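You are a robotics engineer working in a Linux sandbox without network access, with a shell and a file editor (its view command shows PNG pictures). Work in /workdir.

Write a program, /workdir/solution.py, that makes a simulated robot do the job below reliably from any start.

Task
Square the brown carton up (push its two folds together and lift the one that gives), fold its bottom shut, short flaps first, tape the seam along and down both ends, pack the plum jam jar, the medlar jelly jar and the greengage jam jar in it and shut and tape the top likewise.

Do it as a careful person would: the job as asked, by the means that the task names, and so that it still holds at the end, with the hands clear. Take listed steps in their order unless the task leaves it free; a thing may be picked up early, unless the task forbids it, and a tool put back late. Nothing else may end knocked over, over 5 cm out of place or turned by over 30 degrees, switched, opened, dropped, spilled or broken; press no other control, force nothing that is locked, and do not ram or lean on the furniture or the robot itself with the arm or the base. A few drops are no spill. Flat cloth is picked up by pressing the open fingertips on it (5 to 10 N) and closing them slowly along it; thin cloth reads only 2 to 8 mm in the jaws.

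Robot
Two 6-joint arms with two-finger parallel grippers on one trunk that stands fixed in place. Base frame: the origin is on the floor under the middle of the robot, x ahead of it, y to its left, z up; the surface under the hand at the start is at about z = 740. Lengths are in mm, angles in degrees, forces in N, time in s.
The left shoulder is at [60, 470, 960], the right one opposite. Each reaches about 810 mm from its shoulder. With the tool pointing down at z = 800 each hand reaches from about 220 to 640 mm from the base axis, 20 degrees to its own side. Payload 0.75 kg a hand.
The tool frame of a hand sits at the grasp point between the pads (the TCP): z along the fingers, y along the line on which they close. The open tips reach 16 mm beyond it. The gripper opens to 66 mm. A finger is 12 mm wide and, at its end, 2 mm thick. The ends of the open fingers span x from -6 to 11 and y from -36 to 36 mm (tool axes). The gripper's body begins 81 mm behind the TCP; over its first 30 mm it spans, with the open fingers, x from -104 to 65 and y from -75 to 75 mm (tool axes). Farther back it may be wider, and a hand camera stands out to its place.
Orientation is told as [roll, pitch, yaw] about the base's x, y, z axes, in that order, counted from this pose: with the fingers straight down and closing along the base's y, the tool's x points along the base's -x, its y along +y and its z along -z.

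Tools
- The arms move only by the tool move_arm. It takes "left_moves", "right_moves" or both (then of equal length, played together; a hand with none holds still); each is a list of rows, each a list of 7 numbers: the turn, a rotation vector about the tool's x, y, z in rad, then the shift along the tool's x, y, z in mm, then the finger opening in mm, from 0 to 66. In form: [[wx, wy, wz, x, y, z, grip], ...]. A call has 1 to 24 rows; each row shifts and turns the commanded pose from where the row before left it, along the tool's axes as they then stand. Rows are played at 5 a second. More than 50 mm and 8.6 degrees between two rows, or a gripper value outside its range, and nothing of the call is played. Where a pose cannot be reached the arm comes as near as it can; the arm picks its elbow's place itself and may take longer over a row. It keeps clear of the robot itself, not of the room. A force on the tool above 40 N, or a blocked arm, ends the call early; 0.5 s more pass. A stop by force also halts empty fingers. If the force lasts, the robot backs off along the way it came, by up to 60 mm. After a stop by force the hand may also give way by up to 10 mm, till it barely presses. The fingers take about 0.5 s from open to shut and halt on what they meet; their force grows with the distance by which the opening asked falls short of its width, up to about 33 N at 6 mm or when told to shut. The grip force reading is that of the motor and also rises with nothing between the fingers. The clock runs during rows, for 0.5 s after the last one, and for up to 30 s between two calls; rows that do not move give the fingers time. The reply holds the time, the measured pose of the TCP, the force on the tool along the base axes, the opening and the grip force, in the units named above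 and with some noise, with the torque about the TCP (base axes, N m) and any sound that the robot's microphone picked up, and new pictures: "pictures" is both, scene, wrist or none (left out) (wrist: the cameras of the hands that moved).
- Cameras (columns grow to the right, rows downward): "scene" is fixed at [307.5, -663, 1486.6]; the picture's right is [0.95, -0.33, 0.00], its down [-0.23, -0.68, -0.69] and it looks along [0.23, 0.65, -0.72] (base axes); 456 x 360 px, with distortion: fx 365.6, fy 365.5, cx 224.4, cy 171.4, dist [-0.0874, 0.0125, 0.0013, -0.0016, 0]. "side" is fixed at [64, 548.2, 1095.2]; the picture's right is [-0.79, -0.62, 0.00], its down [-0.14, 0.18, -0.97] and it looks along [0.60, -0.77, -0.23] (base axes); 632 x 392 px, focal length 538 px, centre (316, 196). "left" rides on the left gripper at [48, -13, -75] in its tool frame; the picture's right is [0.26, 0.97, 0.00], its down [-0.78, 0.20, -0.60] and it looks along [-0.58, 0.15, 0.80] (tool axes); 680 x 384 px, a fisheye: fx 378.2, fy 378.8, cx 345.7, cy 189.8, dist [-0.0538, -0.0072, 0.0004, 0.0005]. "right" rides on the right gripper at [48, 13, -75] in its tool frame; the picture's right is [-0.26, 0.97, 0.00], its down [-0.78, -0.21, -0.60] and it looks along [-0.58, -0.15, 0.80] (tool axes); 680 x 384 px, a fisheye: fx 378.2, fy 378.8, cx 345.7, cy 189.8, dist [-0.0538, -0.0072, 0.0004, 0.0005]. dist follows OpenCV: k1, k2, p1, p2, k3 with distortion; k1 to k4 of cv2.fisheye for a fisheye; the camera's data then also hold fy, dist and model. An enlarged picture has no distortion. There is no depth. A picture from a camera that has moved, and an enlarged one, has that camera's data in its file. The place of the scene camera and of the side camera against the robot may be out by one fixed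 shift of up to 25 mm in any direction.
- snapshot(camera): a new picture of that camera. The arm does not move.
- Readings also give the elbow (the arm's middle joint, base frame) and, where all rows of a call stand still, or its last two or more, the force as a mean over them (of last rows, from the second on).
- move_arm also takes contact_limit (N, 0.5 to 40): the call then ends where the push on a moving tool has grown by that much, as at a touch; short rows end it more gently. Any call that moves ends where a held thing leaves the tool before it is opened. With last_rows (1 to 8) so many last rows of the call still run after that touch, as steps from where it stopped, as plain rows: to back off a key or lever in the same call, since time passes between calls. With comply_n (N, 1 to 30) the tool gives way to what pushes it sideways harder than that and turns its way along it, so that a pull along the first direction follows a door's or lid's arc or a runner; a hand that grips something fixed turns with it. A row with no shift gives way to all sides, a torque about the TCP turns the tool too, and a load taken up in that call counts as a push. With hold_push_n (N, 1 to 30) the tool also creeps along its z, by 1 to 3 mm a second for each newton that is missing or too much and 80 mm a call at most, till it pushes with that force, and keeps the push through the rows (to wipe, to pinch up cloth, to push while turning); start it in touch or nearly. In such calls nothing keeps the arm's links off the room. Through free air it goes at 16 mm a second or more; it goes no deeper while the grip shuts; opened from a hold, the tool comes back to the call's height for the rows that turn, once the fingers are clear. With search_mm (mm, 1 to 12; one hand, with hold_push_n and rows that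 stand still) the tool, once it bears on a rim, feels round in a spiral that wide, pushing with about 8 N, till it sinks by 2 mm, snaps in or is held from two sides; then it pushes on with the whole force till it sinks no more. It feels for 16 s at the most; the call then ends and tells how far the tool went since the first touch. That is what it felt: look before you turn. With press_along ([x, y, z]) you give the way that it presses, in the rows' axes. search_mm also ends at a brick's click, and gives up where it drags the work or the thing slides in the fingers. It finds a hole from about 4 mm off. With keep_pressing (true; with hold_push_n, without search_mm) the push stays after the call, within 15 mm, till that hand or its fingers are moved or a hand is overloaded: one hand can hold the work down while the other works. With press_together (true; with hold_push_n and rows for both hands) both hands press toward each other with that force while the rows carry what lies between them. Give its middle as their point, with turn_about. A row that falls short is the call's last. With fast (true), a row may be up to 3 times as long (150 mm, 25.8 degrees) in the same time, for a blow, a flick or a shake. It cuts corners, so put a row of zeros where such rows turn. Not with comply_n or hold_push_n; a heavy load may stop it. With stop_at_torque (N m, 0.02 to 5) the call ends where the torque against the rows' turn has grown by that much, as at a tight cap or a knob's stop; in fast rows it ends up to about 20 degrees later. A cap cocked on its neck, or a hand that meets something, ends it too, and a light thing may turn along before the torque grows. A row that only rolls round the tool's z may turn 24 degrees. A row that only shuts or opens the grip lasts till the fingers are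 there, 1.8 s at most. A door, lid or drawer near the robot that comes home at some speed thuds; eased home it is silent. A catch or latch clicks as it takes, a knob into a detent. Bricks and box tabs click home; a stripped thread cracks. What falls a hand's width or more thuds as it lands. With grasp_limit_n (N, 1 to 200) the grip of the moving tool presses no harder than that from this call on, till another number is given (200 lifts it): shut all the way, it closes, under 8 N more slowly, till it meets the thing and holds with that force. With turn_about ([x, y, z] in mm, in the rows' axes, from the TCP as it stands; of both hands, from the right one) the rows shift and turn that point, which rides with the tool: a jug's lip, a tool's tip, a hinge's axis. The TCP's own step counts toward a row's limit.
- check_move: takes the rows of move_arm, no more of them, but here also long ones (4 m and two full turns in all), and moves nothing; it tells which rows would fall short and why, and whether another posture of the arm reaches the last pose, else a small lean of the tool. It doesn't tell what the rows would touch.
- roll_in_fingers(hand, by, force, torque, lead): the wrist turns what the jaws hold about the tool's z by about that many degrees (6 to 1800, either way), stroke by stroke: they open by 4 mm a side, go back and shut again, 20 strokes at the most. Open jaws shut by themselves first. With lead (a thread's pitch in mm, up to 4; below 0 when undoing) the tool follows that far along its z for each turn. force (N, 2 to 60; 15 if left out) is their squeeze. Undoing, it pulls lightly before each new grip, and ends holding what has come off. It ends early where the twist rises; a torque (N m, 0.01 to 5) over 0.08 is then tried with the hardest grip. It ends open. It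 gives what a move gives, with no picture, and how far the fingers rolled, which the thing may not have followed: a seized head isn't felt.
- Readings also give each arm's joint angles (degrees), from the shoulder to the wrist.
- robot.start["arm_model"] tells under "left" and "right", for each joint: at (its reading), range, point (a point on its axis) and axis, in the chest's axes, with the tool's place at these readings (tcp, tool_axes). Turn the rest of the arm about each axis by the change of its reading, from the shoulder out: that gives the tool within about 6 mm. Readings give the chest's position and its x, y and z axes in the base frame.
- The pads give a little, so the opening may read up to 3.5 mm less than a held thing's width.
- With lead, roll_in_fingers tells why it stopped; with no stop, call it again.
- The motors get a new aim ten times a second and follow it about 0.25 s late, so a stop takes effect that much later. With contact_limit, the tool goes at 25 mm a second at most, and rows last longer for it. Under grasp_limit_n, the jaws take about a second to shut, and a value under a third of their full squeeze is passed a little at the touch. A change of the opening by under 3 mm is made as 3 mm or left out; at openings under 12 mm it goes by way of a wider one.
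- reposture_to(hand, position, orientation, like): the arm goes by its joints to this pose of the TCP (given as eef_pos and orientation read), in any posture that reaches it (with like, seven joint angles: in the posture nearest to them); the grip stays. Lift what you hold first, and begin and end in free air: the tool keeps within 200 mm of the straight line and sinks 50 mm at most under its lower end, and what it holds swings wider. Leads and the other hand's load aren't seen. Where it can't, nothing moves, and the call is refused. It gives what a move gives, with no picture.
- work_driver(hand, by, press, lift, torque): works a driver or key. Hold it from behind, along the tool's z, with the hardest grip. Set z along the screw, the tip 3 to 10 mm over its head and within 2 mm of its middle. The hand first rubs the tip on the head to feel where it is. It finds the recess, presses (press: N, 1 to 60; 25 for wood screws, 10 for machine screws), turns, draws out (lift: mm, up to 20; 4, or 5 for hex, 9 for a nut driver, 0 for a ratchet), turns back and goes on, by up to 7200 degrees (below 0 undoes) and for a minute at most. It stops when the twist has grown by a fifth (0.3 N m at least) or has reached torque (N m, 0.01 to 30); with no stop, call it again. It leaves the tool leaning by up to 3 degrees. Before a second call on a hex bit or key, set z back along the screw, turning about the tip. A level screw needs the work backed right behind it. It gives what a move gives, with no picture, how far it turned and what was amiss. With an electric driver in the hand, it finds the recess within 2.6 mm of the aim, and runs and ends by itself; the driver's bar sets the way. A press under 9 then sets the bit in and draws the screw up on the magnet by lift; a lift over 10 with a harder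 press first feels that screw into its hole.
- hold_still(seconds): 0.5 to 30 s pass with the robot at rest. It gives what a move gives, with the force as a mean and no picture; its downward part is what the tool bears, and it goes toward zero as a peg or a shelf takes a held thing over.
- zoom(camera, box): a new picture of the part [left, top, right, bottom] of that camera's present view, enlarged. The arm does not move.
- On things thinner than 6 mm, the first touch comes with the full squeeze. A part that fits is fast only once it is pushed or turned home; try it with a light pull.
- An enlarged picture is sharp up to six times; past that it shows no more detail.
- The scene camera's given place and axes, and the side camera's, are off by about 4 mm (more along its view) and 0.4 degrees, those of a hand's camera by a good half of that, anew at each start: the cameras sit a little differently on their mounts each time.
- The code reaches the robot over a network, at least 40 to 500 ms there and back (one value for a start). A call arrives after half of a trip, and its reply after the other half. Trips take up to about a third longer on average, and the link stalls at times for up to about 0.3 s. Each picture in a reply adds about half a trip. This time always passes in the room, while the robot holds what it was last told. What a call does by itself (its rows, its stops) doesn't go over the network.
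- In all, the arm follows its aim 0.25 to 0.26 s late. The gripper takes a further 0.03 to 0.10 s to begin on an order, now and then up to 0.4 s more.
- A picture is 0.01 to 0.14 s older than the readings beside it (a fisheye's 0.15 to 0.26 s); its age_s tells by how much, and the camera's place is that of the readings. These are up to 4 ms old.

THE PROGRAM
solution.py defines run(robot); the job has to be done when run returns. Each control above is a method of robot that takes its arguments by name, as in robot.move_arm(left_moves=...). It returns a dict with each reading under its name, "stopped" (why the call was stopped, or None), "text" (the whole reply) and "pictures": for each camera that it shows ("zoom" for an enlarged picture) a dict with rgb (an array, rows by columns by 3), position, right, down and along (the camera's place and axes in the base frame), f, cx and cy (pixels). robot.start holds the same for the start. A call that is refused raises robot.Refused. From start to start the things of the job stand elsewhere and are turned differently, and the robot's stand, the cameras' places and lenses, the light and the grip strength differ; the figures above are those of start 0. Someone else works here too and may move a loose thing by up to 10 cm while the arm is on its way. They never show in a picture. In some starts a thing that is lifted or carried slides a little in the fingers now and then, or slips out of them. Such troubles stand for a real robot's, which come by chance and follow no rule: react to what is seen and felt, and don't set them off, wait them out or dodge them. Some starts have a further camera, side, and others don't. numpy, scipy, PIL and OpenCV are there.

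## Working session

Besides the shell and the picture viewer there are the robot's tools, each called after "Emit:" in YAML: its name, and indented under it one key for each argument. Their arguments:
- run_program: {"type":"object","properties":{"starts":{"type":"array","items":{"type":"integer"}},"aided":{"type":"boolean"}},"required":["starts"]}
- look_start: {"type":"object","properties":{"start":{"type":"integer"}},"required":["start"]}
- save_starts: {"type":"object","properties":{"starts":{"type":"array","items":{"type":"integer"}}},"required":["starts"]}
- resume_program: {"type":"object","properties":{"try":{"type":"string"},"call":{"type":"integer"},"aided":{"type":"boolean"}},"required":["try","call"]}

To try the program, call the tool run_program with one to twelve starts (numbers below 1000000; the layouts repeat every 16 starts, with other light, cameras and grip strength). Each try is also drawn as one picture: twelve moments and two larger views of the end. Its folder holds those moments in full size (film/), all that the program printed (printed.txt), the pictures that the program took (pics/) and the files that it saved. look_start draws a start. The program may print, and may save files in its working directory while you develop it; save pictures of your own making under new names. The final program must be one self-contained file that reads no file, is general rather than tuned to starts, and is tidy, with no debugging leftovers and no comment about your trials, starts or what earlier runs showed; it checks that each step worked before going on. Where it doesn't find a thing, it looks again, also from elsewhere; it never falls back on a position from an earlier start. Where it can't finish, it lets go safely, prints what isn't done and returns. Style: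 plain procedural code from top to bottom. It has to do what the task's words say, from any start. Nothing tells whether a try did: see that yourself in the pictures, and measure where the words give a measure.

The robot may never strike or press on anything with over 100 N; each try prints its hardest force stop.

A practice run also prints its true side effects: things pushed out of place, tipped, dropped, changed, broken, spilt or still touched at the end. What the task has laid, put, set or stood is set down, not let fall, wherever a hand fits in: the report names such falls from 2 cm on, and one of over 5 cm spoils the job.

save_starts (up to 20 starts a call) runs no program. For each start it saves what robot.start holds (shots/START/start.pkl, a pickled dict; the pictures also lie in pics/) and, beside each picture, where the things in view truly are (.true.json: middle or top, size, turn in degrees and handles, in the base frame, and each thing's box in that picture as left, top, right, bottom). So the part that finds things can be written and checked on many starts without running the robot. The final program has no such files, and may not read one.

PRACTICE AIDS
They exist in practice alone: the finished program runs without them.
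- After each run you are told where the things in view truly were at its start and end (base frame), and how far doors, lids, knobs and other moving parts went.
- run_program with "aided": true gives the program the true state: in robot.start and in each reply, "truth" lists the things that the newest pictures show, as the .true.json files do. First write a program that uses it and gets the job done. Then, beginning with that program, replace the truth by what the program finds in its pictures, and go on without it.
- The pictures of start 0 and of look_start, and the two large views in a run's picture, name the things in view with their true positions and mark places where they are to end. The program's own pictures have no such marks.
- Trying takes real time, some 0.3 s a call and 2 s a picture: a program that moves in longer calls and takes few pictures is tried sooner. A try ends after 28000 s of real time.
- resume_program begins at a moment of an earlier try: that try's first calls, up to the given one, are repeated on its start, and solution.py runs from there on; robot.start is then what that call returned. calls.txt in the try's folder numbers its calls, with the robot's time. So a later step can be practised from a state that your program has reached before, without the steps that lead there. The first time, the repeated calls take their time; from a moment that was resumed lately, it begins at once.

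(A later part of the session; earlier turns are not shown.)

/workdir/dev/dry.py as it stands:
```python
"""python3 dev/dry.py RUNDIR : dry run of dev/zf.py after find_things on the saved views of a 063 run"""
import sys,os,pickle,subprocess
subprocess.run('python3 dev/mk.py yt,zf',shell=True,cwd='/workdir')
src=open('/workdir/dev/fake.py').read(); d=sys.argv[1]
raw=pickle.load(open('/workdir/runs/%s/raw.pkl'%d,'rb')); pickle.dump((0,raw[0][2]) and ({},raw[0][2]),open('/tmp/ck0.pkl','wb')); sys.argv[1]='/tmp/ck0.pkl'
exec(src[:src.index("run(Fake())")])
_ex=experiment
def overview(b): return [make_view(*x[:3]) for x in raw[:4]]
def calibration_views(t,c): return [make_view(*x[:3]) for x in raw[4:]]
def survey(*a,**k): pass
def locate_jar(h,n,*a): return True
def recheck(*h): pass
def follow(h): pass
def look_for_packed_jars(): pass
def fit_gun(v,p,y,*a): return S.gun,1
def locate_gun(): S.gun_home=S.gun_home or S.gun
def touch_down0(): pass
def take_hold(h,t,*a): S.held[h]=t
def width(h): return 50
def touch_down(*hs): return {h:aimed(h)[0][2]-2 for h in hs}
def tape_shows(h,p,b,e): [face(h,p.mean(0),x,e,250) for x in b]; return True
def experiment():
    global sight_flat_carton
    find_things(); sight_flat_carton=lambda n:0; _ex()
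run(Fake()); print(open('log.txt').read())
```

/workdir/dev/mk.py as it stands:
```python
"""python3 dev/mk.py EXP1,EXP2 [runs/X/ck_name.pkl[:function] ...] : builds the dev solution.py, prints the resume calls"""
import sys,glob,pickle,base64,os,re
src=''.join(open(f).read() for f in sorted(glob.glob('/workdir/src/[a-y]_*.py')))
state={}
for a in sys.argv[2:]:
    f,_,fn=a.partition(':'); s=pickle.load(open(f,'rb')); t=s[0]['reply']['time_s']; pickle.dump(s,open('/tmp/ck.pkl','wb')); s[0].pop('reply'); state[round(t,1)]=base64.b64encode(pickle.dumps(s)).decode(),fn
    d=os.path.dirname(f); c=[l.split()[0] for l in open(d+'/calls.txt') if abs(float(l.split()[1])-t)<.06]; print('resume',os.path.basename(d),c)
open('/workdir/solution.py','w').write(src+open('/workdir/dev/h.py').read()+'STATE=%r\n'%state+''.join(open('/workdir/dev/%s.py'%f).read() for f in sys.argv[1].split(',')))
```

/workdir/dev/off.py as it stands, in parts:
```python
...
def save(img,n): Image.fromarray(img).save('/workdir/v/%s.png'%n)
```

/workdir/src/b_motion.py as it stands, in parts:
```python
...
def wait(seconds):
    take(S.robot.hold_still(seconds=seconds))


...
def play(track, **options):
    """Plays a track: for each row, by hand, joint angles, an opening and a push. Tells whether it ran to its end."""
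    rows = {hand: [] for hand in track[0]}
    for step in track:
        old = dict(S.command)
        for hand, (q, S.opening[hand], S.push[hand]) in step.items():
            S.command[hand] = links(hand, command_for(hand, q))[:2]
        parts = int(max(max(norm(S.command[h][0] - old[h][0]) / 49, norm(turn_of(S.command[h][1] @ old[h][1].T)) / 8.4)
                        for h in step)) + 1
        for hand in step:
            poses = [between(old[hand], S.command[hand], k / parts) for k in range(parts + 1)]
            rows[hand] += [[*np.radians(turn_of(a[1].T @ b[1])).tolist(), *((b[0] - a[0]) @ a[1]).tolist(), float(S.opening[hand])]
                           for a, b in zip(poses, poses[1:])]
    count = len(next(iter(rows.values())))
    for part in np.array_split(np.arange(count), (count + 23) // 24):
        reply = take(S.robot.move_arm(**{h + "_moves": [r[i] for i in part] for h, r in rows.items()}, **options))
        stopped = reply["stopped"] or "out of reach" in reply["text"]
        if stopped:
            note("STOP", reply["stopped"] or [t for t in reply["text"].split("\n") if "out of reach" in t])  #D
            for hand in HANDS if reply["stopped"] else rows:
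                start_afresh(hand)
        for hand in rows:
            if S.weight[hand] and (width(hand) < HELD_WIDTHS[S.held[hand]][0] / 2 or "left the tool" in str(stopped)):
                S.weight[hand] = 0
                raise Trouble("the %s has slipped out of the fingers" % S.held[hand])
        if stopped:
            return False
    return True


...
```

```bash
cd /workdir && cat dev/dr.sh; python3 dev/mk.py yt; timeout 550 bash dev/dr.sh 0 6 | tail -12 | cut -c1-200
```

```text
for s in ${@:-0 6 13 14}; do echo == $s; python3 dev/dry.py 063_start$s 2>&1 | grep -E "HIT|posture|Trouble|Error|REACH|line " | sed -E 's/. carton:-[0-9]+ //g' | grep -E "^HIT (. |arms)|^[^H]" | cut -c1-130 | sort | uniq -c | sort -rn | head -24; done
== 0
      1 posture left 23 2 (21 44 118 -63 -74 -1.4)
== 6
      1 posture right 25 0 (-9.1 15.1 112 2.4 50 169)
      1 posture right 11.8 0 (-7.8 16.9 89 2.4 71 170)
      1 posture right 11.7 0 (-7.8 16.9 89 2.4 71 170)
      1 posture right 11.3 0 (24 11.4 92 41 44 -61)
      1 HIT r fixed:-2 travel(hand, joints_for(hand, both(steps[0], 30)[hand][0], f
      1 HIT r fixed:-2 glide(both((end, *last)), both((end + Z * 5, *last), 30), sp
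```

```bash
cd /workdir && python3 dev/final.py && wc -l solution.py && rm -rf /tmp/src_084 && cp -r src /tmp/src_084; head -30 solution.py
```

```text
2297 lines; longest 150 ; unused ['_', 'run'] ; undefined []
2297 solution.py
"""Sets up the brown carton, tapes its bottom, packs the three jars and tapes its top.

Lengths are in mm and angles in degrees. A pose is (p, R): the point midway between the
fingertips and the tool's axes as columns, both in the room as the calibrated arms see it.
"""
from contextlib import suppress
from types import SimpleNamespace

import cv2
import numpy as np
from scipy.optimize import least_squares
from scipy.spatial import ConvexHull
from scipy.spatial.transform import Rotation

X, Y, Z, STILL = np.eye(4, 3)
HANDS = ("left", "right")
OTHER = {"left": "right", "right": "left"}
SIDE = {"left": 1, "right": -1}
TABLE = 740.0

# What the program knows as it goes: the robot, its last reply, the calibration, the things.
S = SimpleNamespace()


class Trouble(Exception):
    """A step did not work."""


class Unreachable(Trouble):
    """No choice for a step leaves the arm room and reach."""
```

Emit:
run_program:
  starts: [1000,1001,1002,1003,1004,1005,1006,1007,1008,1009]

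```text
start 1000: the program ran to its end; ended at 1371 s after 701 calls; force stops 1, the hardest at 41 N; side effects: none; picture: runs/084_start1000/film.png
truly, at the start (base frame, mm): brown carton middle [244.0, -193.0, 742.0], turned -90.0 degrees; plum jam jar middle [376.0, -17.0, 772.0], turned 174.0 degrees; brown carton inside top [202.0, -193.0, 813.0], turned -90.0 degrees; medlar jelly jar middle [478.0, 169.0, 772.0], turned -24.0 degrees; greengage jam jar middle [324.0, 157.0, 772.0], turned -11.0 degrees; brown carton back top flap middle [329.0, -332.0, 751.0], turned to 0.0 degrees (shut 90.0, open 0.0); brown carton front top flap middle [328.0, -192.0, 742.0], turned to 0.0 degrees (shut 90.0, open 0.0); brown carton left top flap middle [324.0, -162.0, 748.0], turned to 0.0 degrees (shut 90.0, open 0.0); brown carton back wall middle [245.0, -333.0, 751.0], turned to 178.0 degrees (shut 90.0, open 0.0); brown carton left wall middle [244.0, -163.0, 748.0], turned to 2.0 degrees (shut 90.0, open 0.0); brown carton back bottom flap middle [161.0, -333.0, 751.0], turned to 0.0 degrees (shut 90.0, open 0.0); brown carton left bottom flap middle [164.0, -163.0, 748.0], turned to 0.0 degrees (shut 90.0, open 0.0); brown carton front bottom flap middle [160.0, -193.0, 742.0], turned to 0.0 degrees (shut 90.0, open 0.0); red tape gun middle [419.0, -515.0, 769.0], turned 22.0 degrees; leaflet middle [729.0, -209.0, 873.0], turned -93.0 degrees
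truly, at the end (base frame, mm): brown carton middle [324.0, -172.0, 859.0], turned -27.0 degrees; plum jam jar middle [550.0, 315.0, 772.0], turned -140.0 degrees; brown carton inside top [357.0, -108.0, 901.0], turned -27.0 degrees; medlar jelly jar middle [494.0, 401.0, 772.0], turned 6.0 degrees; greengage jam jar middle [589.0, 398.0, 772.0], turned 34.0 degrees; brown carton front bottom flap middle [336.0, -148.0, 931.0], turned to 47.2 degrees (shut 90.0, open 0.0); brown carton right bottom flap middle [419.0, -138.0, 904.0], turned to 88.3 degrees (shut 90.0, open 0.0)
truly, parts that move: brown carton back top flap turns from 90 (shut) to 0 (open) degrees: 0 at the start, -3 to 18.2 on the way, 5.7 at the end; brown carton front top flap turns from 90 (shut) to 0 (open) degrees: 0 at the start, -1.3 to 3.6 on the way, 0 at the end; brown carton left top flap turns from 90 (shut) to 0 (open) degrees: 0 at the start, 0 to 0 on the way, -0 at the end; brown carton back wall turns from 90 (shut) to 0 (open) degrees: 178 at the start, 45 to 178 on the way, 91.9 at the end; brown carton left wall turns from 90 (shut) to 0 (open) degrees: 2 at the start, 2 to 135 on the way, 88.1 at the end; brown carton back bottom flap turns from 90 (shut) to 0 (open) degrees: 0 at the start, -1.1 to 90.2 on the way, 51 at the end; brown carton left bottom flap turns from 90 (shut) to 0 (open) degrees: 0 at the start, -3.9 to 105.9 on the way, 88.1 at the end; brown carton front bottom flap turns from 90 (shut) to 0 (open) degrees: 0 at the start, 0 to 90 on the way, 47.2 at the end
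Trouble: the tape gun has slipped out of the fingers.
Trouble: the tape gun is not to be seen.
Trouble: the tape gun is not to be seen.
Trouble: the tape gun is not to be seen.
Trouble: the tape gun is not to be seen.
Trouble: the tape gun is not to be seen.
Trouble: the tape gun is not to be seen.
Trouble: the tape gun is not to be seen.
Not done: tape its bottom, lay the tape gun aside, pack the jars, fold its top shut, tape its top, put the tape gun back.

start 1001: the program ran to its end; ended at 1478 s after 933 calls; force stops 0; side effects: none; picture: runs/084_start1001/film.png
truly, at the start (base frame, mm): brown carton middle [405.0, -180.0, 742.0], turned -90.0 degrees; plum jam jar middle [334.0, 20.0, 772.0], turned 50.0 degrees; brown carton inside top [363.0, -180.0, 813.0], turned -90.0 degrees; medlar jelly jar middle [402.0, 155.0, 772.0], turned -104.0 degrees; greengage jam jar middle [612.0, -48.0, 772.0], turned 80.0 degrees; brown carton left bottom flap middle [325.0, -150.0, 748.0], turned to 0.0 degrees (shut 90.0, open 0.0); brown carton front bottom flap middle [321.0, -180.0, 742.0], turned to 0.0 degrees (shut 90.0, open 0.0); brown carton back bottom flap middle [321.0, -320.0, 751.0], turned to 0.0 degrees (shut 90.0, open 0.0); brown carton left wall middle [405.0, -150.0, 748.0], turned to 2.0 degrees (shut 90.0, open 0.0); brown carton back wall middle [405.0, -320.0, 751.0], turned to 178.0 degrees (shut 90.0, open 0.0); brown carton right bottom flap middle [325.0, -350.0, 744.0], turned to -0.0 degrees (shut 90.0, open 0.0); brown carton right wall middle [405.0, -350.0, 744.0], turned to 2.0 degrees (shut 90.0, open 0.0); brown carton left top flap middle [485.0, -150.0, 748.0], turned to 0.0 degrees (shut 90.0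, open 0.0); brown carton front top flap middle [489.0, -180.0, 742.0], turned to 0.0 degrees (shut 90.0, open 0.0); brown carton back top flap middle [489.0, -320.0, 751.0], turned to 0.0 degrees (shut 90.0, open 0.0); brown carton right top flap middle [485.0, -350.0, 744.0], turned to -0.0 degrees (shut 90.0, open 0.0)
truly, at the end (base frame, mm): brown carton middle [322.0, -179.0, 790.0], turned 153.0 degrees; plum jam jar middle [358.0, -74.0, 778.0], turned 179.0 degrees; brown carton inside top [354.0, -115.0, 748.0], turned 153.0 degrees; medlar jelly jar middle [376.0, -128.0, 778.0], turned 79.0 degrees; greengage jam jar middle [323.0, -145.0, 778.0], turned 6.0 degrees
truly, parts that move: brown carton left bottom flap turns from 90 (shut) to 0 (open) degrees: 0 at the start, -4.5 to 103.4 on the way, 89.7 at the end; brown carton front bottom flap turns from 90 (shut) to 0 (open) degrees: 0 at the start, -0.6 to 90.3 on the way, 90 at the end; brown carton back bottom flap turns from 90 (shut) to 0 (open) degrees: 0 at the start, -1 to 90.3 on the way, 90 at the end; brown carton left wall turns from 90 (shut) to 0 (open) degrees: 2 at the start, 2 to 135 on the way, 91.9 at the end; brown carton back wall turns from 90 (shut) to 0 (open) degrees: 178 at the start, 45 to 178 on the way, 88.1 at the end; brown carton right bottom flap turns from 90 (shut) to 0 (open) degrees: -0 at the start, -0 to 105 on the way, 89.7 at the end; brown carton right wall turns from 90 (shut) to 0 (open) degrees: 2 at the start, 2 to 135 on the way, 91.9 at the end; brown carton left top flap turns from 90 (shut) to 0 (open) degrees: 0 at the start, -0.1 to 102.4 on the way, 90 at the end
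Trouble: the fingers do not go down round the greengage jam jar.
The carton is packed and taped.

start 1002: the program ran to its end; ended at 1508 s after 941 calls; force stops 0; side effects: none; picture: runs/084_start1002/film.png
truly, at the start (base frame, mm): brown carton middle [400.0, -66.0, 742.0], turned -82.0 degrees; plum jam jar middle [335.0, 126.0, 772.0], turned -27.0 degrees; brown carton inside top [358.0, -72.0, 813.0], turned -82.0 degrees; medlar jelly jar middle [233.0, 108.0, 772.0], turned -91.0 degrees; greengage jam jar middle [471.0, 122.0, 772.0], turned 98.0 degrees; brown carton back bottom flap middle [337.0, -216.0, 751.0], turned to 0.0 degrees (shut 90.0, open 0.0); brown carton front bottom flap middle [317.0, -78.0, 742.0], turned to 0.0 degrees (shut 90.0, open 0.0); brown carton left bottom flap middle [316.0, -47.0, 748.0], turned to 0.0 degrees (shut 90.0, open 0.0); brown carton back wall middle [420.0, -204.0, 751.0], turned to 178.0 degrees (shut 90.0, open 0.0); brown carton right bottom flap middle [345.0, -245.0, 744.0], turned to -0.0 degrees (shut 90.0, open 0.0); brown carton left wall middle [395.0, -36.0, 748.0], turned to 2.0 degrees (shut 90.0, open 0.0); brown carton right wall middle [424.0, -234.0, 744.0], turned to 2.0 degrees (shut 90.0, open 0.0); brown carton back top flap middle [503.0, -192.0, 751.0], turned to 0.0 degrees (shut 90.0, open 0.0); brown carton left top flap middle [474.0, -24.0, 748.0], turned to 0.0 degrees (shut 90.0, open 0.0); brown carton front top flap middle [483.0, -53.0, 742.0], turned to 0.0 degrees (shut 90.0, open 0.0); brown carton right top flap middle [503.0, -222.0, 744.0], turned to -0.0 degrees (shut 90.0, open 0.0)
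truly, at the end (base frame, mm): brown carton middle [327.0, -181.0, 790.0], turned 150.0 degrees; plum jam jar middle [366.0, -76.0, 777.0], turned 98.0 degrees; brown carton inside top [363.0, -119.0, 748.0], turned 150.0 degrees; medlar jelly jar middle [378.0, -130.0, 778.0], turned 162.0 degrees; greengage jam jar middle [327.0, -143.0, 778.0], turned -8.0 degrees
truly, parts that move: brown carton back bottom flap turns from 90 (shut) to 0 (open) degrees: 0 at the start, -0.1 to 90.4 on the way, 90 at the end; brown carton front bottom flap turns from 90 (shut) to 0 (open) degrees: 0 at the start, 0 to 90.4 on the way, 90 at the end; brown carton left bottom flap turns from 90 (shut) to 0 (open) degrees: 0 at the start, -4.4 to 103.9 on the way, 89.7 at the end; brown carton back wall turns from 90 (shut) to 0 (open) degrees: 178 at the start, 45 to 178 on the way, 92.3 at the end; brown carton right bottom flap turns from 90 (shut) to 0 (open) degrees: -0 at the start, -0 to 103.8 on the way, 89.7 at the end; brown carton left wall turns from 90 (shut) to 0 (open) degrees: 2 at the start, 2 to 135 on the way, 87.7 at the end; brown carton right wall turns from 90 (shut) to 0 (open) degrees: 2 at the start, 2 to 135 on the way, 87.7 at the end; brown carton back top flap turns from 90 (shut) to 0 (open) degrees: 0 at the start, -2.5 to 90.3 on the way, 90.3 at the end
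Trouble: the flaps are not folded.
The carton is packed and taped.

start 1003: the program ran to its end; ended at 1455 s after 908 calls; force stops 0; side effects: none; picture: runs/084_start1003/film.png
truly, at the start (base frame, mm): brown carton middle [463.0, -119.0, 742.0], turned -82.0 degrees; plum jam jar middle [545.0, 98.0, 772.0], turned -124.0 degrees; brown carton inside top [421.0, -125.0, 813.0], turned -82.0 degrees; medlar jelly jar middle [399.0, 36.0, 772.0], turned -115.0 degrees; greengage jam jar middle [354.0, 118.0, 772.0], turned 81.0 degrees; brown carton left bottom flap middle [380.0, -100.0, 748.0], turned to 0.0 degrees (shut 90.0, open 0.0); brown carton front bottom flap middle [380.0, -130.0, 742.0], turned to 0.0 degrees (shut 90.0, open 0.0); brown carton left wall middle [459.0, -89.0, 748.0], turned to 2.0 degrees (shut 90.0, open 0.0); brown carton back bottom flap middle [398.0, -269.0, 751.0], turned to 0.0 degrees (shut 90.0, open 0.0); brown carton left top flap middle [539.0, -79.0, 748.0], turned to 0.0 degrees (shut 90.0, open 0.0); brown carton right bottom flap middle [406.0, -298.0, 744.0], turned to -0.0 degrees (shut 90.0, open 0.0); brown carton back wall middle [482.0, -258.0, 751.0], turned to 178.0 degrees (shut 90.0, open 0.0); brown carton front top flap middle [546.0, -108.0, 742.0], turned to 0.0 degrees (shut 90.0, open 0.0); brown carton right wall middle [485.0, -288.0, 744.0], turned to 2.0 degrees (shut 90.0, open 0.0); brown carton back top flap middle [565.0, -247.0, 751.0], turned to 0.0 degrees (shut 90.0, open 0.0); brown carton right top flap middle [565.0, -277.0, 744.0], turned to -0.0 degrees (shut 90.0, open 0.0)
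truly, at the end (base frame, mm): brown carton middle [326.0, -177.0, 790.0], turned 153.0 degrees; plum jam jar middle [363.0, -67.0, 778.0], turned -10.0 degrees; brown carton inside top [359.0, -113.0, 748.0], turned 153.0 degrees; medlar jelly jar middle [376.0, -122.0, 778.0], turned 68.0 degrees; greengage jam jar middle [327.0, -140.0, 778.0], turned 7.0 degrees
truly, parts that move: brown carton left bottom flap turns from 90 (shut) to 0 (open) degrees: 0 at the start, -3.9 to 108.8 on the way, 89.7 at the end; brown carton front bottom flap turns from 90 (shut) to 0 (open) degrees: 0 at the start, -0.7 to 90.4 on the way, 90 at the end; brown carton left wall turns from 90 (shut) to 0 (open) degrees: 2 at the start, 2 to 135 on the way, 89.4 at the end; brown carton back bottom flap turns from 90 (shut) to 0 (open) degrees: 0 at the start, 0 to 90.4 on the way, 90 at the end; brown carton left top flap turns from 90 (shut) to 0 (open) degrees: 0 at the start, 0 to 106.7 on the way, 90 at the end; brown carton right bottom flap turns from 90 (shut) to 0 (open) degrees: -0 at the start, -0 to 104 on the way, 89.7 at the end; brown carton back wall turns from 90 (shut) to 0 (open) degrees: 178 at the start, 45 to 178 on the way, 90.6 at the end; brown carton front top flap turns from 90 (shut) to 0 (open) degrees: 0 at the start, -4.8 to 90.4 on the way, 90.2 at the end
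The carton is packed and taped.

start 1004: the program ran to its end; ended at 1664 s after 878 calls; force stops 0; side effects: none; picture: runs/084_start1004/film.png
truly, at the start (base frame, mm): brown carton middle [476.0, -116.0, 742.0], turned -98.0 degrees; plum jam jar middle [483.0, 85.0, 772.0], turned 6.0 degrees; brown carton inside top [435.0, -110.0, 813.0], turned -98.0 degrees; medlar jelly jar middle [362.0, 207.0, 772.0], turned -20.0 degrees; greengage jam jar middle [559.0, 124.0, 772.0], turned -9.0 degrees; brown carton back bottom flap middle [373.0, -242.0, 751.0], turned to 0.0 degrees (shut 90.0, open 0.0); brown carton front bottom flap middle [393.0, -104.0, 742.0], turned to 0.0 degrees (shut 90.0, open 0.0); brown carton back wall middle [456.0, -254.0, 751.0], turned to 178.0 degrees (shut 90.0, open 0.0); brown carton left bottom flap middle [401.0, -75.0, 748.0], turned to 0.0 degrees (shut 90.0, open 0.0); brown carton left wall middle [481.0, -86.0, 748.0], turned to 2.0 degrees (shut 90.0, open 0.0); brown carton back top flap middle [539.0, -266.0, 751.0], turned to 0.0 degrees (shut 90.0, open 0.0); brown carton front top flap middle [559.0, -128.0, 742.0], turned to 0.0 degrees (shut 90.0, open 0.0); brown carton left top flap middle [560.0, -97.0, 748.0], turned to 0.0 degrees (shut 90.0, open 0.0); red tape gun middle [495.0, -454.0, 769.0], turned 33.0 degrees; leaflet middle [769.0, -42.0, 873.0], turned -109.0 degrees
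truly, at the end (base frame, mm): brown carton middle [325.0, -176.0, 790.0], turned 152.0 degrees; plum jam jar middle [362.0, -70.0, 778.0], turned 115.0 degrees; brown carton inside top [358.0, -112.0, 748.0], turned 152.0 degrees; medlar jelly jar middle [378.0, -123.0, 778.0], turned 174.0 degrees; greengage jam jar middle [323.0, -143.0, 778.0], turned -114.0 degrees
truly, parts that move: brown carton back bottom flap turns from 90 (shut) to 0 (open) degrees: 0 at the start, 0 to 90.3 on the way, 90 at the end; brown carton front bottom flap turns from 90 (shut) to 0 (open) degrees: 0 at the start, 0 to 90.4 on the way, 90 at the end; brown carton back wall turns from 90 (shut) to 0 (open) degrees: 178 at the start, 45 to 178 on the way, 90.3 at the end; brown carton left bottom flap turns from 90 (shut) to 0 (open) degrees: 0 at the start, -4.4 to 106.2 on the way, 89.7 at the end; brown carton left wall turns from 90 (shut) to 0 (open) degrees: 2 at the start, 2 to 135 on the way, 89.7 at the end; brown carton back top flap turns from 90 (shut) to 0 (open) degrees: 0 at the start, -3.2 to 90.4 on the way, 90.3 at the end; brown carton front top flap turns from 90 (shut) to 0 (open) degrees: 0 at the start, -1 to 90.4 on the way, 90.2 at the end; brown carton left top flap turns from 90 (shut) to 0 (open) degrees: 0 at the start, 0 to 104.8 on the way, 90 at the end
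The carton is packed and taped.

start 1005: the program ran to its end; ended at 1594 s after 929 calls; force stops 0; side effects: none; picture: runs/084_start1005/film.png
truly, at the start (base frame, mm): brown carton middle [359.0, -215.0, 742.0], turned -6.0 degrees; plum jam jar middle [404.0, -14.0, 772.0], turned 19.0 degrees; brown carton inside top [354.0, -256.0, 813.0], turned -6.0 degrees; medlar jelly jar middle [434.0, 85.0, 772.0], turned -146.0 degrees; greengage jam jar middle [553.0, 38.0, 772.0], turned -20.0 degrees; brown carton left top flap middle [338.0, -132.0, 748.0], turned to 0.0 degrees (shut 90.0, open 0.0); brown carton front top flap middle [368.0, -131.0, 742.0], turned to 0.0 degrees (shut 90.0, open 0.0); brown carton left bottom flap middle [320.0, -291.0, 748.0], turned to 0.0 degrees (shut 90.0, open 0.0); brown carton front bottom flap middle [349.0, -298.0, 742.0], turned to 0.0 degrees (shut 90.0, open 0.0); brown carton left wall middle [329.0, -211.0, 748.0], turned to 2.0 degrees (shut 90.0, open 0.0); brown carton back bottom flap middle [488.0, -314.0, 751.0], turned to 0.0 degrees (shut 90.0, open 0.0); brown carton back top flap middle [507.0, -147.0, 751.0], turned to 0.0 degrees (shut 90.0, open 0.0); brown carton back wall middle [498.0, -230.0, 751.0], turned to 178.0 degrees (shut 90.0, open 0.0); brown carton right bottom flap middle [519.0, -313.0, 744.0], turned to -0.0 degrees (shut 90.0, open 0.0); red tape gun middle [405.0, -503.0, 769.0], turned -7.0 degrees; leaflet middle [746.0, -266.0, 873.0], turned -80.0 degrees
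truly, at the end (base frame, mm): brown carton middle [333.0, -174.0, 790.0], turned 153.0 degrees; plum jam jar middle [370.0, -65.0, 778.0], turned 146.0 degrees; brown carton inside top [366.0, -110.0, 748.0], turned 153.0 degrees; medlar jelly jar middle [384.0, -123.0, 778.0], turned 64.0 degrees; greengage jam jar middle [332.0, -139.0, 778.0], turned -110.0 degrees
truly, parts that move: brown carton left top flap turns from 90 (shut) to 0 (open) degrees: 0 at the start, 0 to 103.6 on the way, 90 at the end; brown carton front top flap turns from 90 (shut) to 0 (open) degrees: 0 at the start, -4.9 to 90.4 on the way, 90.2 at the end; brown carton left bottom flap turns from 90 (shut) to 0 (open) degrees: 0 at the start, -4.4 to 106.6 on the way, 89.7 at the end; brown carton front bottom flap turns from 90 (shut) to 0 (open) degrees: 0 at the start, 0 to 90.4 on the way, 90 at the end; brown carton left wall turns from 90 (shut) to 0 (open) degrees: 2 at the start, 2 to 135 on the way, 89.6 at the end; brown carton back bottom flap turns from 90 (shut) to 0 (open) degrees: 0 at the start, -0.7 to 90.4 on the way, 90 at the end; brown carton back top flap turns from 90 (shut) to 0 (open) degrees: 0 at the start, -3.6 to 90.4 on the way, 90.3 at the end; brown carton back wall turns from 90 (shut) to 0 (open) degrees: 178 at the start, 45 to 178 on the way, 90.4 at the end
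The carton is packed and taped.

start 1006: the program ran to its end; ended at 1941 s after 1124 calls; force stops 0; side effects: none; picture: runs/084_start1006/film.png
truly, at the start (base frame, mm): brown carton middle [281.0, -178.0, 742.0], turned -83.0 degrees; plum jam jar middle [507.0, 77.0, 772.0], turned 62.0 degrees; brown carton inside top [239.0, -183.0, 813.0], turned -83.0 degrees; medlar jelly jar middle [393.0, 205.0, 772.0], turned 174.0 degrees; greengage jam jar middle [342.0, 19.0, 772.0], turned -60.0 degrees; brown carton back top flap middle [381.0, -307.0, 751.0], turned to 0.0 degrees (shut 90.0, open 0.0); brown carton front top flap middle [364.0, -169.0, 742.0], turned to 0.0 degrees (shut 90.0, open 0.0); brown carton left top flap middle [357.0, -139.0, 748.0], turned to 0.0 degrees (shut 90.0, open 0.0); brown carton back wall middle [298.0, -317.0, 751.0], turned to 178.0 degrees (shut 90.0, open 0.0); brown carton left wall middle [278.0, -148.0, 748.0], turned to 2.0 degrees (shut 90.0, open 0.0); brown carton right top flap middle [380.0, -338.0, 744.0], turned to -0.0 degrees (shut 90.0, open 0.0); brown carton right wall middle [301.0, -347.0, 744.0], turned to 2.0 degrees (shut 90.0, open 0.0); brown carton left bottom flap middle [198.0, -158.0, 748.0], turned to 0.0 degrees (shut 90.0, open 0.0); brown carton back bottom flap middle [214.0, -327.0, 751.0], turned to 0.0 degrees (shut 90.0, open 0.0); brown carton front bottom flap middle [198.0, -188.0, 742.0], turned to 0.0 degrees (shut 90.0, open 0.0); brown carton right bottom flap middle [222.0, -357.0, 744.0], turned to -0.0 degrees (shut 90.0, open 0.0)
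truly, at the end (base frame, mm): brown carton middle [324.0, -176.0, 790.0], turned 152.0 degrees; plum jam jar middle [358.0, -64.0, 778.0], turned -171.0 degrees; brown carton inside top [358.0, -112.0, 748.0], turned 152.0 degrees; medlar jelly jar middle [371.0, -124.0, 778.0], turned 10.0 degrees; greengage jam jar middle [321.0, -141.0, 778.0], turned -134.0 degrees
truly, parts that move: brown carton back top flap turns from 90 (shut) to 0 (open) degrees: 0 at the start, -2.5 to 90.4 on the way, 90.3 at the end; brown carton front top flap turns from 90 (shut) to 0 (open) degrees: 0 at the start, -5.2 to 90.4 on the way, 90.2 at the end; brown carton left top flap turns from 90 (shut) to 0 (open) degrees: 0 at the start, -0.1 to 106.8 on the way, 90 at the end; brown carton back wall turns from 90 (shut) to 0 (open) degrees: 178 at the start, 45 to 178 on the way, 92.7 at the end; brown carton left wall turns from 90 (shut) to 0 (open) degrees: 2 at the start, 2 to 135 on the way, 87.3 at the end; brown carton right top flap turns from 90 (shut) to 0 (open) degrees: -0 at the start, -0 to 104.1 on the way, 90 at the end; brown carton right wall turns from 90 (shut) to 0 (open) degrees: 2 at the start, 2 to 135 on the way, 87.3 at the end; brown carton left bottom flap turns from 90 (shut) to 0 (open) degrees: 0 at the start, -4.5 to 107.7 on the way, 89.7 at the end
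Trouble: the tape does not cover the seam and both ends.
The carton is packed and taped.

start 1007: the program ran to its end; ended at 1470 s after 909 calls; force stops 0; side effects: none; picture: runs/084_start1007/film.png
truly, at the start (base frame, mm): brown carton middle [305.0, -30.0, 742.0], turned -90.0 degrees; plum jam jar middle [423.0, 109.0, 772.0], turned -175.0 degrees; brown carton inside top [263.0, -30.0, 813.0], turned -90.0 degrees; medlar jelly jar middle [442.0, 321.0, 772.0], turned -161.0 degrees; greengage jam jar middle [529.0, 125.0, 772.0], turned -35.0 degrees; brown carton left wall middle [305.0, 0.0, 748.0], turned to 2.0 degrees (shut 90.0, open 0.0); brown carton left top flap middle [385.0, 0.0, 748.0], turned to 0.0 degrees (shut 90.0, open 0.0); brown carton front top flap middle [389.0, -30.0, 742.0], turned to 0.0 degrees (shut 90.0, open 0.0); brown carton back wall middle [305.0, -170.0, 751.0], turned to 178.0 degrees (shut 90.0, open 0.0); brown carton back top flap middle [389.0, -170.0, 751.0], turned to 0.0 degrees (shut 90.0, open 0.0); brown carton left bottom flap middle [225.0, 0.0, 748.0], turned to 0.0 degrees (shut 90.0, open 0.0); brown carton front bottom flap middle [221.0, -30.0, 742.0], turned to 0.0 degrees (shut 90.0, open 0.0); brown carton right wall middle [305.0, -200.0, 744.0], turned to 2.0 degrees (shut 90.0, open 0.0); brown carton right top flap middle [385.0, -200.0, 744.0], turned to -0.0 degrees (shut 90.0, open 0.0); brown carton back bottom flap middle [221.0, -170.0, 751.0], turned to 0.0 degrees (shut 90.0, open 0.0); brown carton right bottom flap middle [225.0, -200.0, 744.0], turned to -0.0 degrees (shut 90.0, open 0.0)
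truly, at the end (base frame, mm): brown carton middle [321.0, -177.0, 790.0], turned 153.0 degrees; plum jam jar middle [356.0, -70.0, 777.0], turned -62.0 degrees; brown carton inside top [354.0, -113.0, 748.0], turned 153.0 degrees; medlar jelly jar middle [371.0, -126.0, 778.0], turned 134.0 degrees; greengage jam jar middle [320.0, -138.0, 778.0], turned -139.0 degrees
truly, parts that move: brown carton left wall turns from 90 (shut) to 0 (open) degrees: 2 at the start, 2 to 135 on the way, 87.7 at the end; brown carton left top flap turns from 90 (shut) to 0 (open) degrees: 0 at the start, 0 to 105.5 on the way, 90 at the end; brown carton front top flap turns from 90 (shut) to 0 (open) degrees: 0 at the start, -1.3 to 90.4 on the way, 90.2 at the end; brown carton back wall turns from 90 (shut) to 0 (open) degrees: 178 at the start, 45 to 178 on the way, 92.3 at the end; brown carton back top flap turns from 90 (shut) to 0 (open) degrees: 0 at the start, -2.4 to 90.4 on the way, 90.3 at the end; brown carton left bottom flap turns from 90 (shut) to 0 (open) degrees: 0 at the start, -3.6 to 104.8 on the way, 89.7 at the end; brown carton front bottom flap turns from 90 (shut) to 0 (open) degrees: 0 at the start, 0 to 90.4 on the way, 90 at the end; brown carton right wall turns from 90 (shut) to 0 (open) degrees: 2 at the start, 2 to 135 on the way, 87.7 at the end
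Trouble: the fingers have missed the jar.
The carton is packed and taped.

start 1008: the program ran to its end; ended at 1788 s after 1084 calls; force stops 0; side effects: none; picture: runs/084_start1008/film.png
truly, at the start (base frame, mm): plum jam jar middle [435.0, 91.0, 772.0], turned 158.0 degrees; brown carton inside top [455.0, -122.0, 813.0], turned -86.0 degrees; medlar jelly jar middle [532.0, 63.0, 772.0], turned 121.0 degrees; greengage jam jar middle [642.0, 91.0, 772.0], turned 161.0 degrees; brown carton left bottom flap middle [415.0, -94.0, 748.0], turned to 0.0 degrees (shut 90.0, open 0.0); brown carton front bottom flap middle [413.0, -125.0, 742.0], turned to 0.0 degrees (shut 90.0, open 0.0); brown carton back bottom flap middle [423.0, -264.0, 751.0], turned to 0.0 degrees (shut 90.0, open 0.0); brown carton left wall middle [495.0, -89.0, 748.0], turned to 2.0 degrees (shut 90.0, open 0.0); brown carton right bottom flap middle [429.0, -294.0, 744.0], turned to -0.0 degrees (shut 90.0, open 0.0); brown carton back wall middle [507.0, -258.0, 751.0], turned to 178.0 degrees (shut 90.0, open 0.0); brown carton right wall middle [509.0, -288.0, 744.0], turned to 2.0 degrees (shut 90.0, open 0.0); brown carton left top flap middle [574.0, -83.0, 748.0], turned to 0.0 degrees (shut 90.0, open 0.0); brown carton front top flap middle [580.0, -112.0, 742.0], turned to 0.0 degrees (shut 90.0, open 0.0); brown carton back top flap middle [591.0, -252.0, 751.0], turned to 0.0 degrees (shut 90.0, open 0.0); brown carton right top flap middle [589.0, -282.0, 744.0], turned to -0.0 degrees (shut 90.0, open 0.0)
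truly, at the end (base frame, mm): brown carton middle [334.0, -180.0, 790.0], turned 153.0 degrees; plum jam jar middle [369.0, -69.0, 778.0], turned -75.0 degrees; brown carton inside top [368.0, -116.0, 748.0], turned 153.0 degrees; medlar jelly jar middle [381.0, -132.0, 778.0], turned -73.0 degrees; greengage jam jar middle [329.0, -145.0, 778.0], turned 145.0 degrees
truly, parts that move: brown carton left bottom flap turns from 90 (shut) to 0 (open) degrees: 0 at the start, -4.5 to 105.1 on the way, 89.7 at the end; brown carton front bottom flap turns from 90 (shut) to 0 (open) degrees: 0 at the start, -0.8 to 90.3 on the way, 90 at the end; brown carton back bottom flap turns from 90 (shut) to 0 (open) degrees: 0 at the start, 0 to 90.4 on the way, 90 at the end; brown carton left wall turns from 90 (shut) to 0 (open) degrees: 2 at the start, 2 to 135 on the way, 87.3 at the end; brown carton right bottom flap turns from 90 (shut) to 0 (open) degrees: -0 at the start, -0 to 107.5 on the way, 89.7 at the end; brown carton back wall turns from 90 (shut) to 0 (open) degrees: 178 at the start, 45 to 178 on the way, 92.7 at the end; brown carton right wall turns from 90 (shut) to 0 (open) degrees: 2 at the start, 2 to 135 on the way, 87.3 at the end; brown carton left top flap turns from 90 (shut) to 0 (open) degrees: 0 at the start, 0 to 106.6 on the way, 90 at the end
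Trouble: the tape does not cover the seam and both ends.
The carton is packed and taped.

start 1009: the program ran to its end; ended at 1528 s after 902 calls; force stops 0; side effects: none; picture: runs/084_start1009/film.png
truly, at the start (base frame, mm): brown carton middle [379.0, -160.0, 742.0], turned -85.0 degrees; plum jam jar middle [295.0, 57.0, 772.0], turned -99.0 degrees; brown carton inside top [337.0, -163.0, 813.0], turned -85.0 degrees; medlar jelly jar middle [396.0, 198.0, 772.0], turned 4.0 degrees; greengage jam jar middle [448.0, 3.0, 772.0], turned -42.0 degrees; brown carton left bottom flap middle [297.0, -137.0, 748.0], turned to 0.0 degrees (shut 90.0, open 0.0); brown carton front bottom flap middle [295.0, -167.0, 742.0], turned to 0.0 degrees (shut 90.0, open 0.0); brown carton left wall middle [376.0, -130.0, 748.0], turned to 2.0 degrees (shut 90.0, open 0.0); brown carton back bottom flap middle [307.0, -306.0, 751.0], turned to 0.0 degrees (shut 90.0, open 0.0); brown carton back wall middle [391.0, -299.0, 751.0], turned to 178.0 degrees (shut 90.0, open 0.0); brown carton right bottom flap middle [314.0, -336.0, 744.0], turned to -0.0 degrees (shut 90.0, open 0.0); brown carton left top flap middle [456.0, -123.0, 748.0], turned to 0.0 degrees (shut 90.0, open 0.0); brown carton front top flap middle [463.0, -153.0, 742.0], turned to 0.0 degrees (shut 90.0, open 0.0); brown carton right wall middle [393.0, -330.0, 744.0], turned to 2.0 degrees (shut 90.0, open 0.0); brown carton back top flap middle [474.0, -292.0, 751.0], turned to 0.0 degrees (shut 90.0, open 0.0)
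truly, at the end (base frame, mm): brown carton middle [329.0, -182.0, 790.0], turned 151.0 degrees; plum jam jar middle [367.0, -77.0, 778.0], turned 27.0 degrees; brown carton inside top [364.0, -119.0, 748.0], turned 151.0 degrees; medlar jelly jar middle [380.0, -132.0, 778.0], turned -159.0 degrees; greengage jam jar middle [329.0, -144.0, 778.0], turned -131.0 degrees
truly, parts that move: brown carton left bottom flap turns from 90 (shut) to 0 (open) degrees: 0 at the start, -4.1 to 104.3 on the way, 89.7 at the end; brown carton front bottom flap turns from 90 (shut) to 0 (open) degrees: 0 at the start, 0 to 90.3 on the way, 90 at the end; brown carton left wall turns from 90 (shut) to 0 (open) degrees: 2 at the start, 2 to 135 on the way, 88.9 at the end; brown carton back bottom flap turns from 90 (shut) to 0 (open) degrees: 0 at the start, -0.3 to 90.3 on the way, 90 at the end; brown carton back wall turns from 90 (shut) to 0 (open) degrees: 178 at the start, 45 to 178 on the way, 91.1 at the end; brown carton right bottom flap turns from 90 (shut) to 0 (open) degrees: -0 at the start, -0 to 104.5 on the way, 89.7 at the end; brown carton left top flap turns from 90 (shut) to 0 (open) degrees: 0 at the start, 0 to 105.3 on the way, 90 at the end; brown carton front top flap turns from 90 (shut) to 0 (open) degrees: 0 at the start, -1.7 to 90.4 on the way, 90.2 at the end
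The carton is packed and taped.
```

```bash
cd /workdir; ls runs/084_start1000 runs/084_start1000/film; ls runs/084_start1000/pics | wc -l; grep -n snapshot runs/084_start1000/calls.txt | sed -n 36,62p | tr '\n' ';'; ls runs/084_start1000/pics | grep png | sed -n 40,66p | tr '\n' ' '
```

```text
runs/084_start1000:
calls.txt
film
film.png
pics
printed.txt
solution.py

runs/084_start1000/film:
00_0s.png
01_43s.png
02_81s.png
03_142s.png
04_198s.png
05_315s.png
06_449s.png
07_659s.png
08_772s.png
09_956s.png
10_1120s.png
11_1371s.png
236
220:220 424.0 s snapshot;223:223 432.0 s snapshot;226:226 439.3 s snapshot;230:230 450.7 s snapshot;233:233 456.6 s snapshot;236:236 462.9 s snapshot;242:242 488.7 s snapshot;244:244 490.9 s snapshot;276:276 558.0 s snapshot;278:278 560.1 s snapshot;283:283 573.4 s snapshot;299:299 609.4 s snapshot;301:301 611.5 s snapshot;306:306 626.6 s snapshot;308:308 628.7 s snapshot;341:341 680.8 s snapshot;362:362 710.5 s snapshot;383:383 739.8 s snapshot;385:385 741.8 s snapshot;388:388 746.5 s snapshot;395:395 765.2 s snapshot;397:397 767.4 s snapshot;422:422 809.4 s snapshot;424:424 811.5 s snapshot;427:427 819.4 s snapshot;447:447 866.9 s snapshot;449:449 869.0 s snapshot;261_right.png 264_right.png 267_right.png 272_right.png 275_right.png 278_right.png 285_left.png 287_right.png 322_left.png 324_right.png 329_left.png 346_left.png 348_right.png 354_left.png 356_right.png 390_left.png 412_right.png 434_left.png 436_right.png 439_right.png 446_left.png 448_right.png 474_left.png 476_right.png 480_right.png 501_left.png 503_right.png 
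```

View /workdir/runs/084_start1000/film.png

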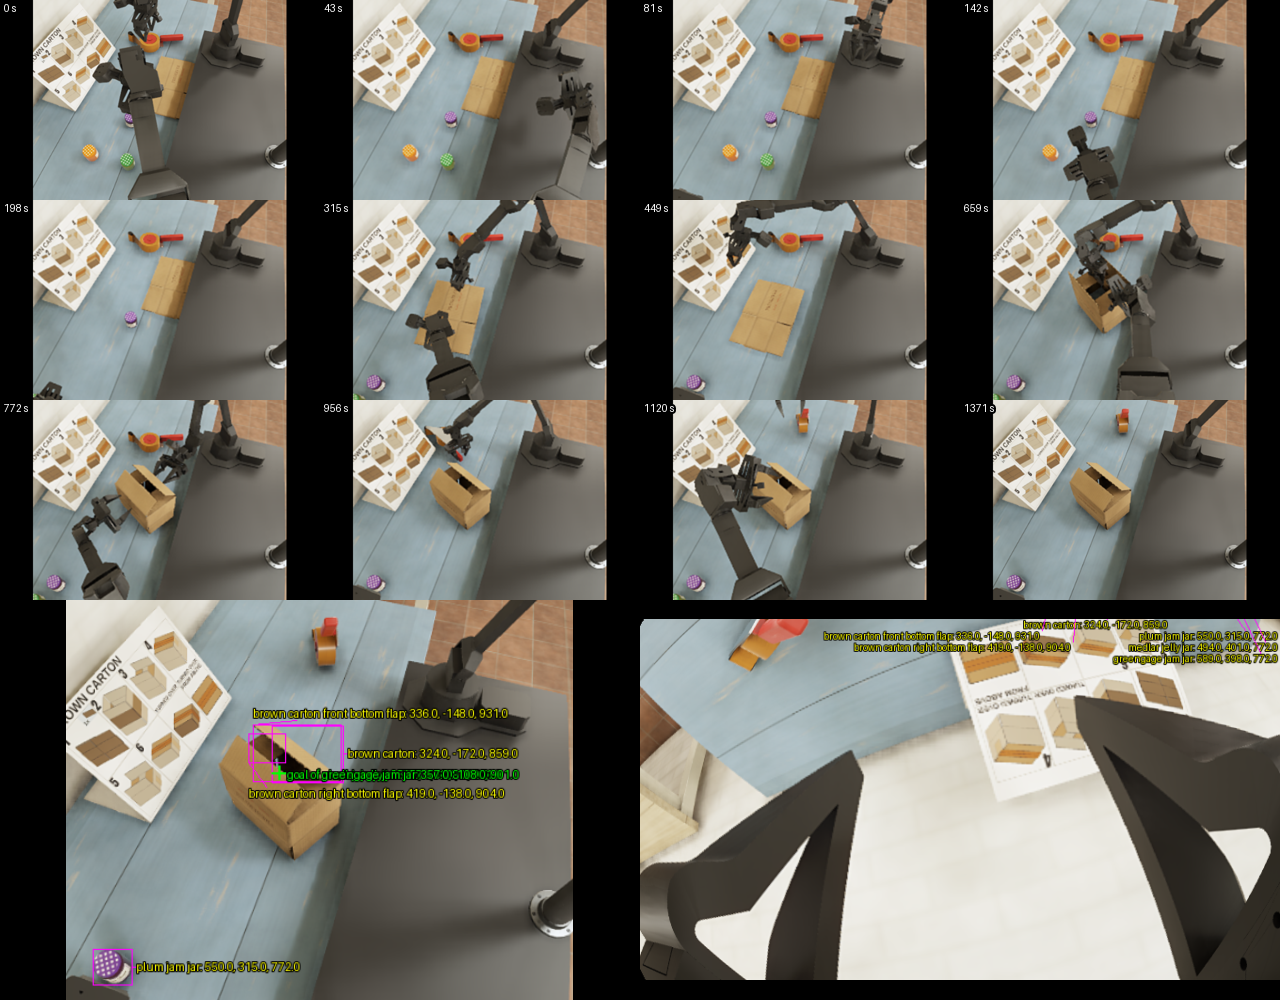

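```bash
cd /workdir && sed -n 447,520p runs/084_start1000/calls.txt | tr '\n' ';' | sed 's/move_arm/m/g;s/hold_still/h/g;s/snapshot/SNAP/g;s/ s / /g'; ls runs/084_start1000/pics | grep png | sed -n 66,90p | tr '\n' ' '
```

```text
447 866.9 SNAP;448 868.6 h;449 869.0 SNAP;450 872.5 m;451 873.9 h;452 874.3 SNAP;453 878.2 m;454 881.7 m;455 885.2 m;456 886.6 h;457 887.0 SNAP;458 888.7 m;459 890.0 m;460 891.4 m;461 892.7 m;462 894.6 m;463 895.9 m;464 898.7 m;465 902.8 m;466 906.9 m;467 912.5 m;468 913.9 m;469 915.2 m;470 916.5 m;471 918.7 m;472 922.7 m;473 924.6 m;474 926.5 m;475 927.7 reposture_to;476 931.9 m;477 933.3 h;478 933.7 SNAP;479 936.1 m;480 937.5 h;481 937.9 SNAP;482 939.6 reposture_to;483 940.8 m;484 943.7 m;485 945.1 h;486 945.5 SNAP;487 947.1 m;488 948.5 m;489 949.8 m;490 951.1 m;491 953.1 m;492 954.4 m;493 955.7 m;494 957.0 m;495 959.5 m;496 963.7 m;497 967.6 m;498 971.8 m;499 975.7 m;500 977.0 m;501 978.4 m;502 979.7 m;503 981.8 m;504 986.3 m;505 990.5 m;506 991.8 m;507 993.8 m;508 994.9 reposture_to;509 999.1 m;510 1000.5 h;511 1000.9 SNAP;512 1003.3 m;513 1004.7 h;514 1005.1 SNAP;515 1008.3 m;516 1009.7 h;517 1010.1 SNAP;518 1013.4 m;519 1014.8 h;520 1015.2 SNAP;503_right.png 506_right.png 511_right.png 533_right.png 536_right.png 541_right.png 567_right.png 570_right.png 574_right.png 577_right.png 580_right.png 592_left.png 594_right.png 597_right.png 600_right.png 604_right.png 607_right.png 610_right.png 621_left.png 623_right.png 626_right.png 629_right.png 633_right.png 636_right.png 639_right.png 
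```

```bash
cd /workdir && cat > dev/pm.py <<'E'
"""python3 dev/pm.py RUN cols scale n,n,n : montage of a run's own pictures -> v/a.png"""
import sys,glob
from PIL import Image,ImageDraw
d,cols,sc=sys.argv[1],int(sys.argv[2]),float(sys.argv[3])
fs=[glob.glob('/workdir/runs/%s/pics/%s_*.png'%(d,n))[0] for n in sys.argv[4].split(',')]
w,h=int(680*sc),int(384*sc); M=Image.new('RGB',(w*cols,h*((len(fs)+cols-1)//cols)))
for i,f in enumerate(fs):
    im=Image.open(f).convert('RGB').resize((w,h),Image.LANCZOS); ImageDraw.Draw(im).text((4,4),f.split('/')[-1],fill='yellow'); M.paste(im,(i%cols*w,i//cols*h))
M.save('/workdir/v/a.png')
E
python3 dev/pm.py 084_start1000 3 .7 506,511,533,536,541,567,570,574,577; cat runs/084_start1000/pics/567_right.json | head -c 600
```

```text
{"position": [328.3, -459.7, 1070.7], "right": [0.9652, 0.0791, 0.2492], "down": [0.036, -0.9843, 0.1732], "along": [0.2591, -0.1583, -0.9528], "f": 378.2, "cx": 345.7, "cy": 189.8, "fy": 378.8, "dist": [-0.0538, -0.0072, 0.0004, 0.0005], "model": "fisheye", "age_s": 0.202}
```

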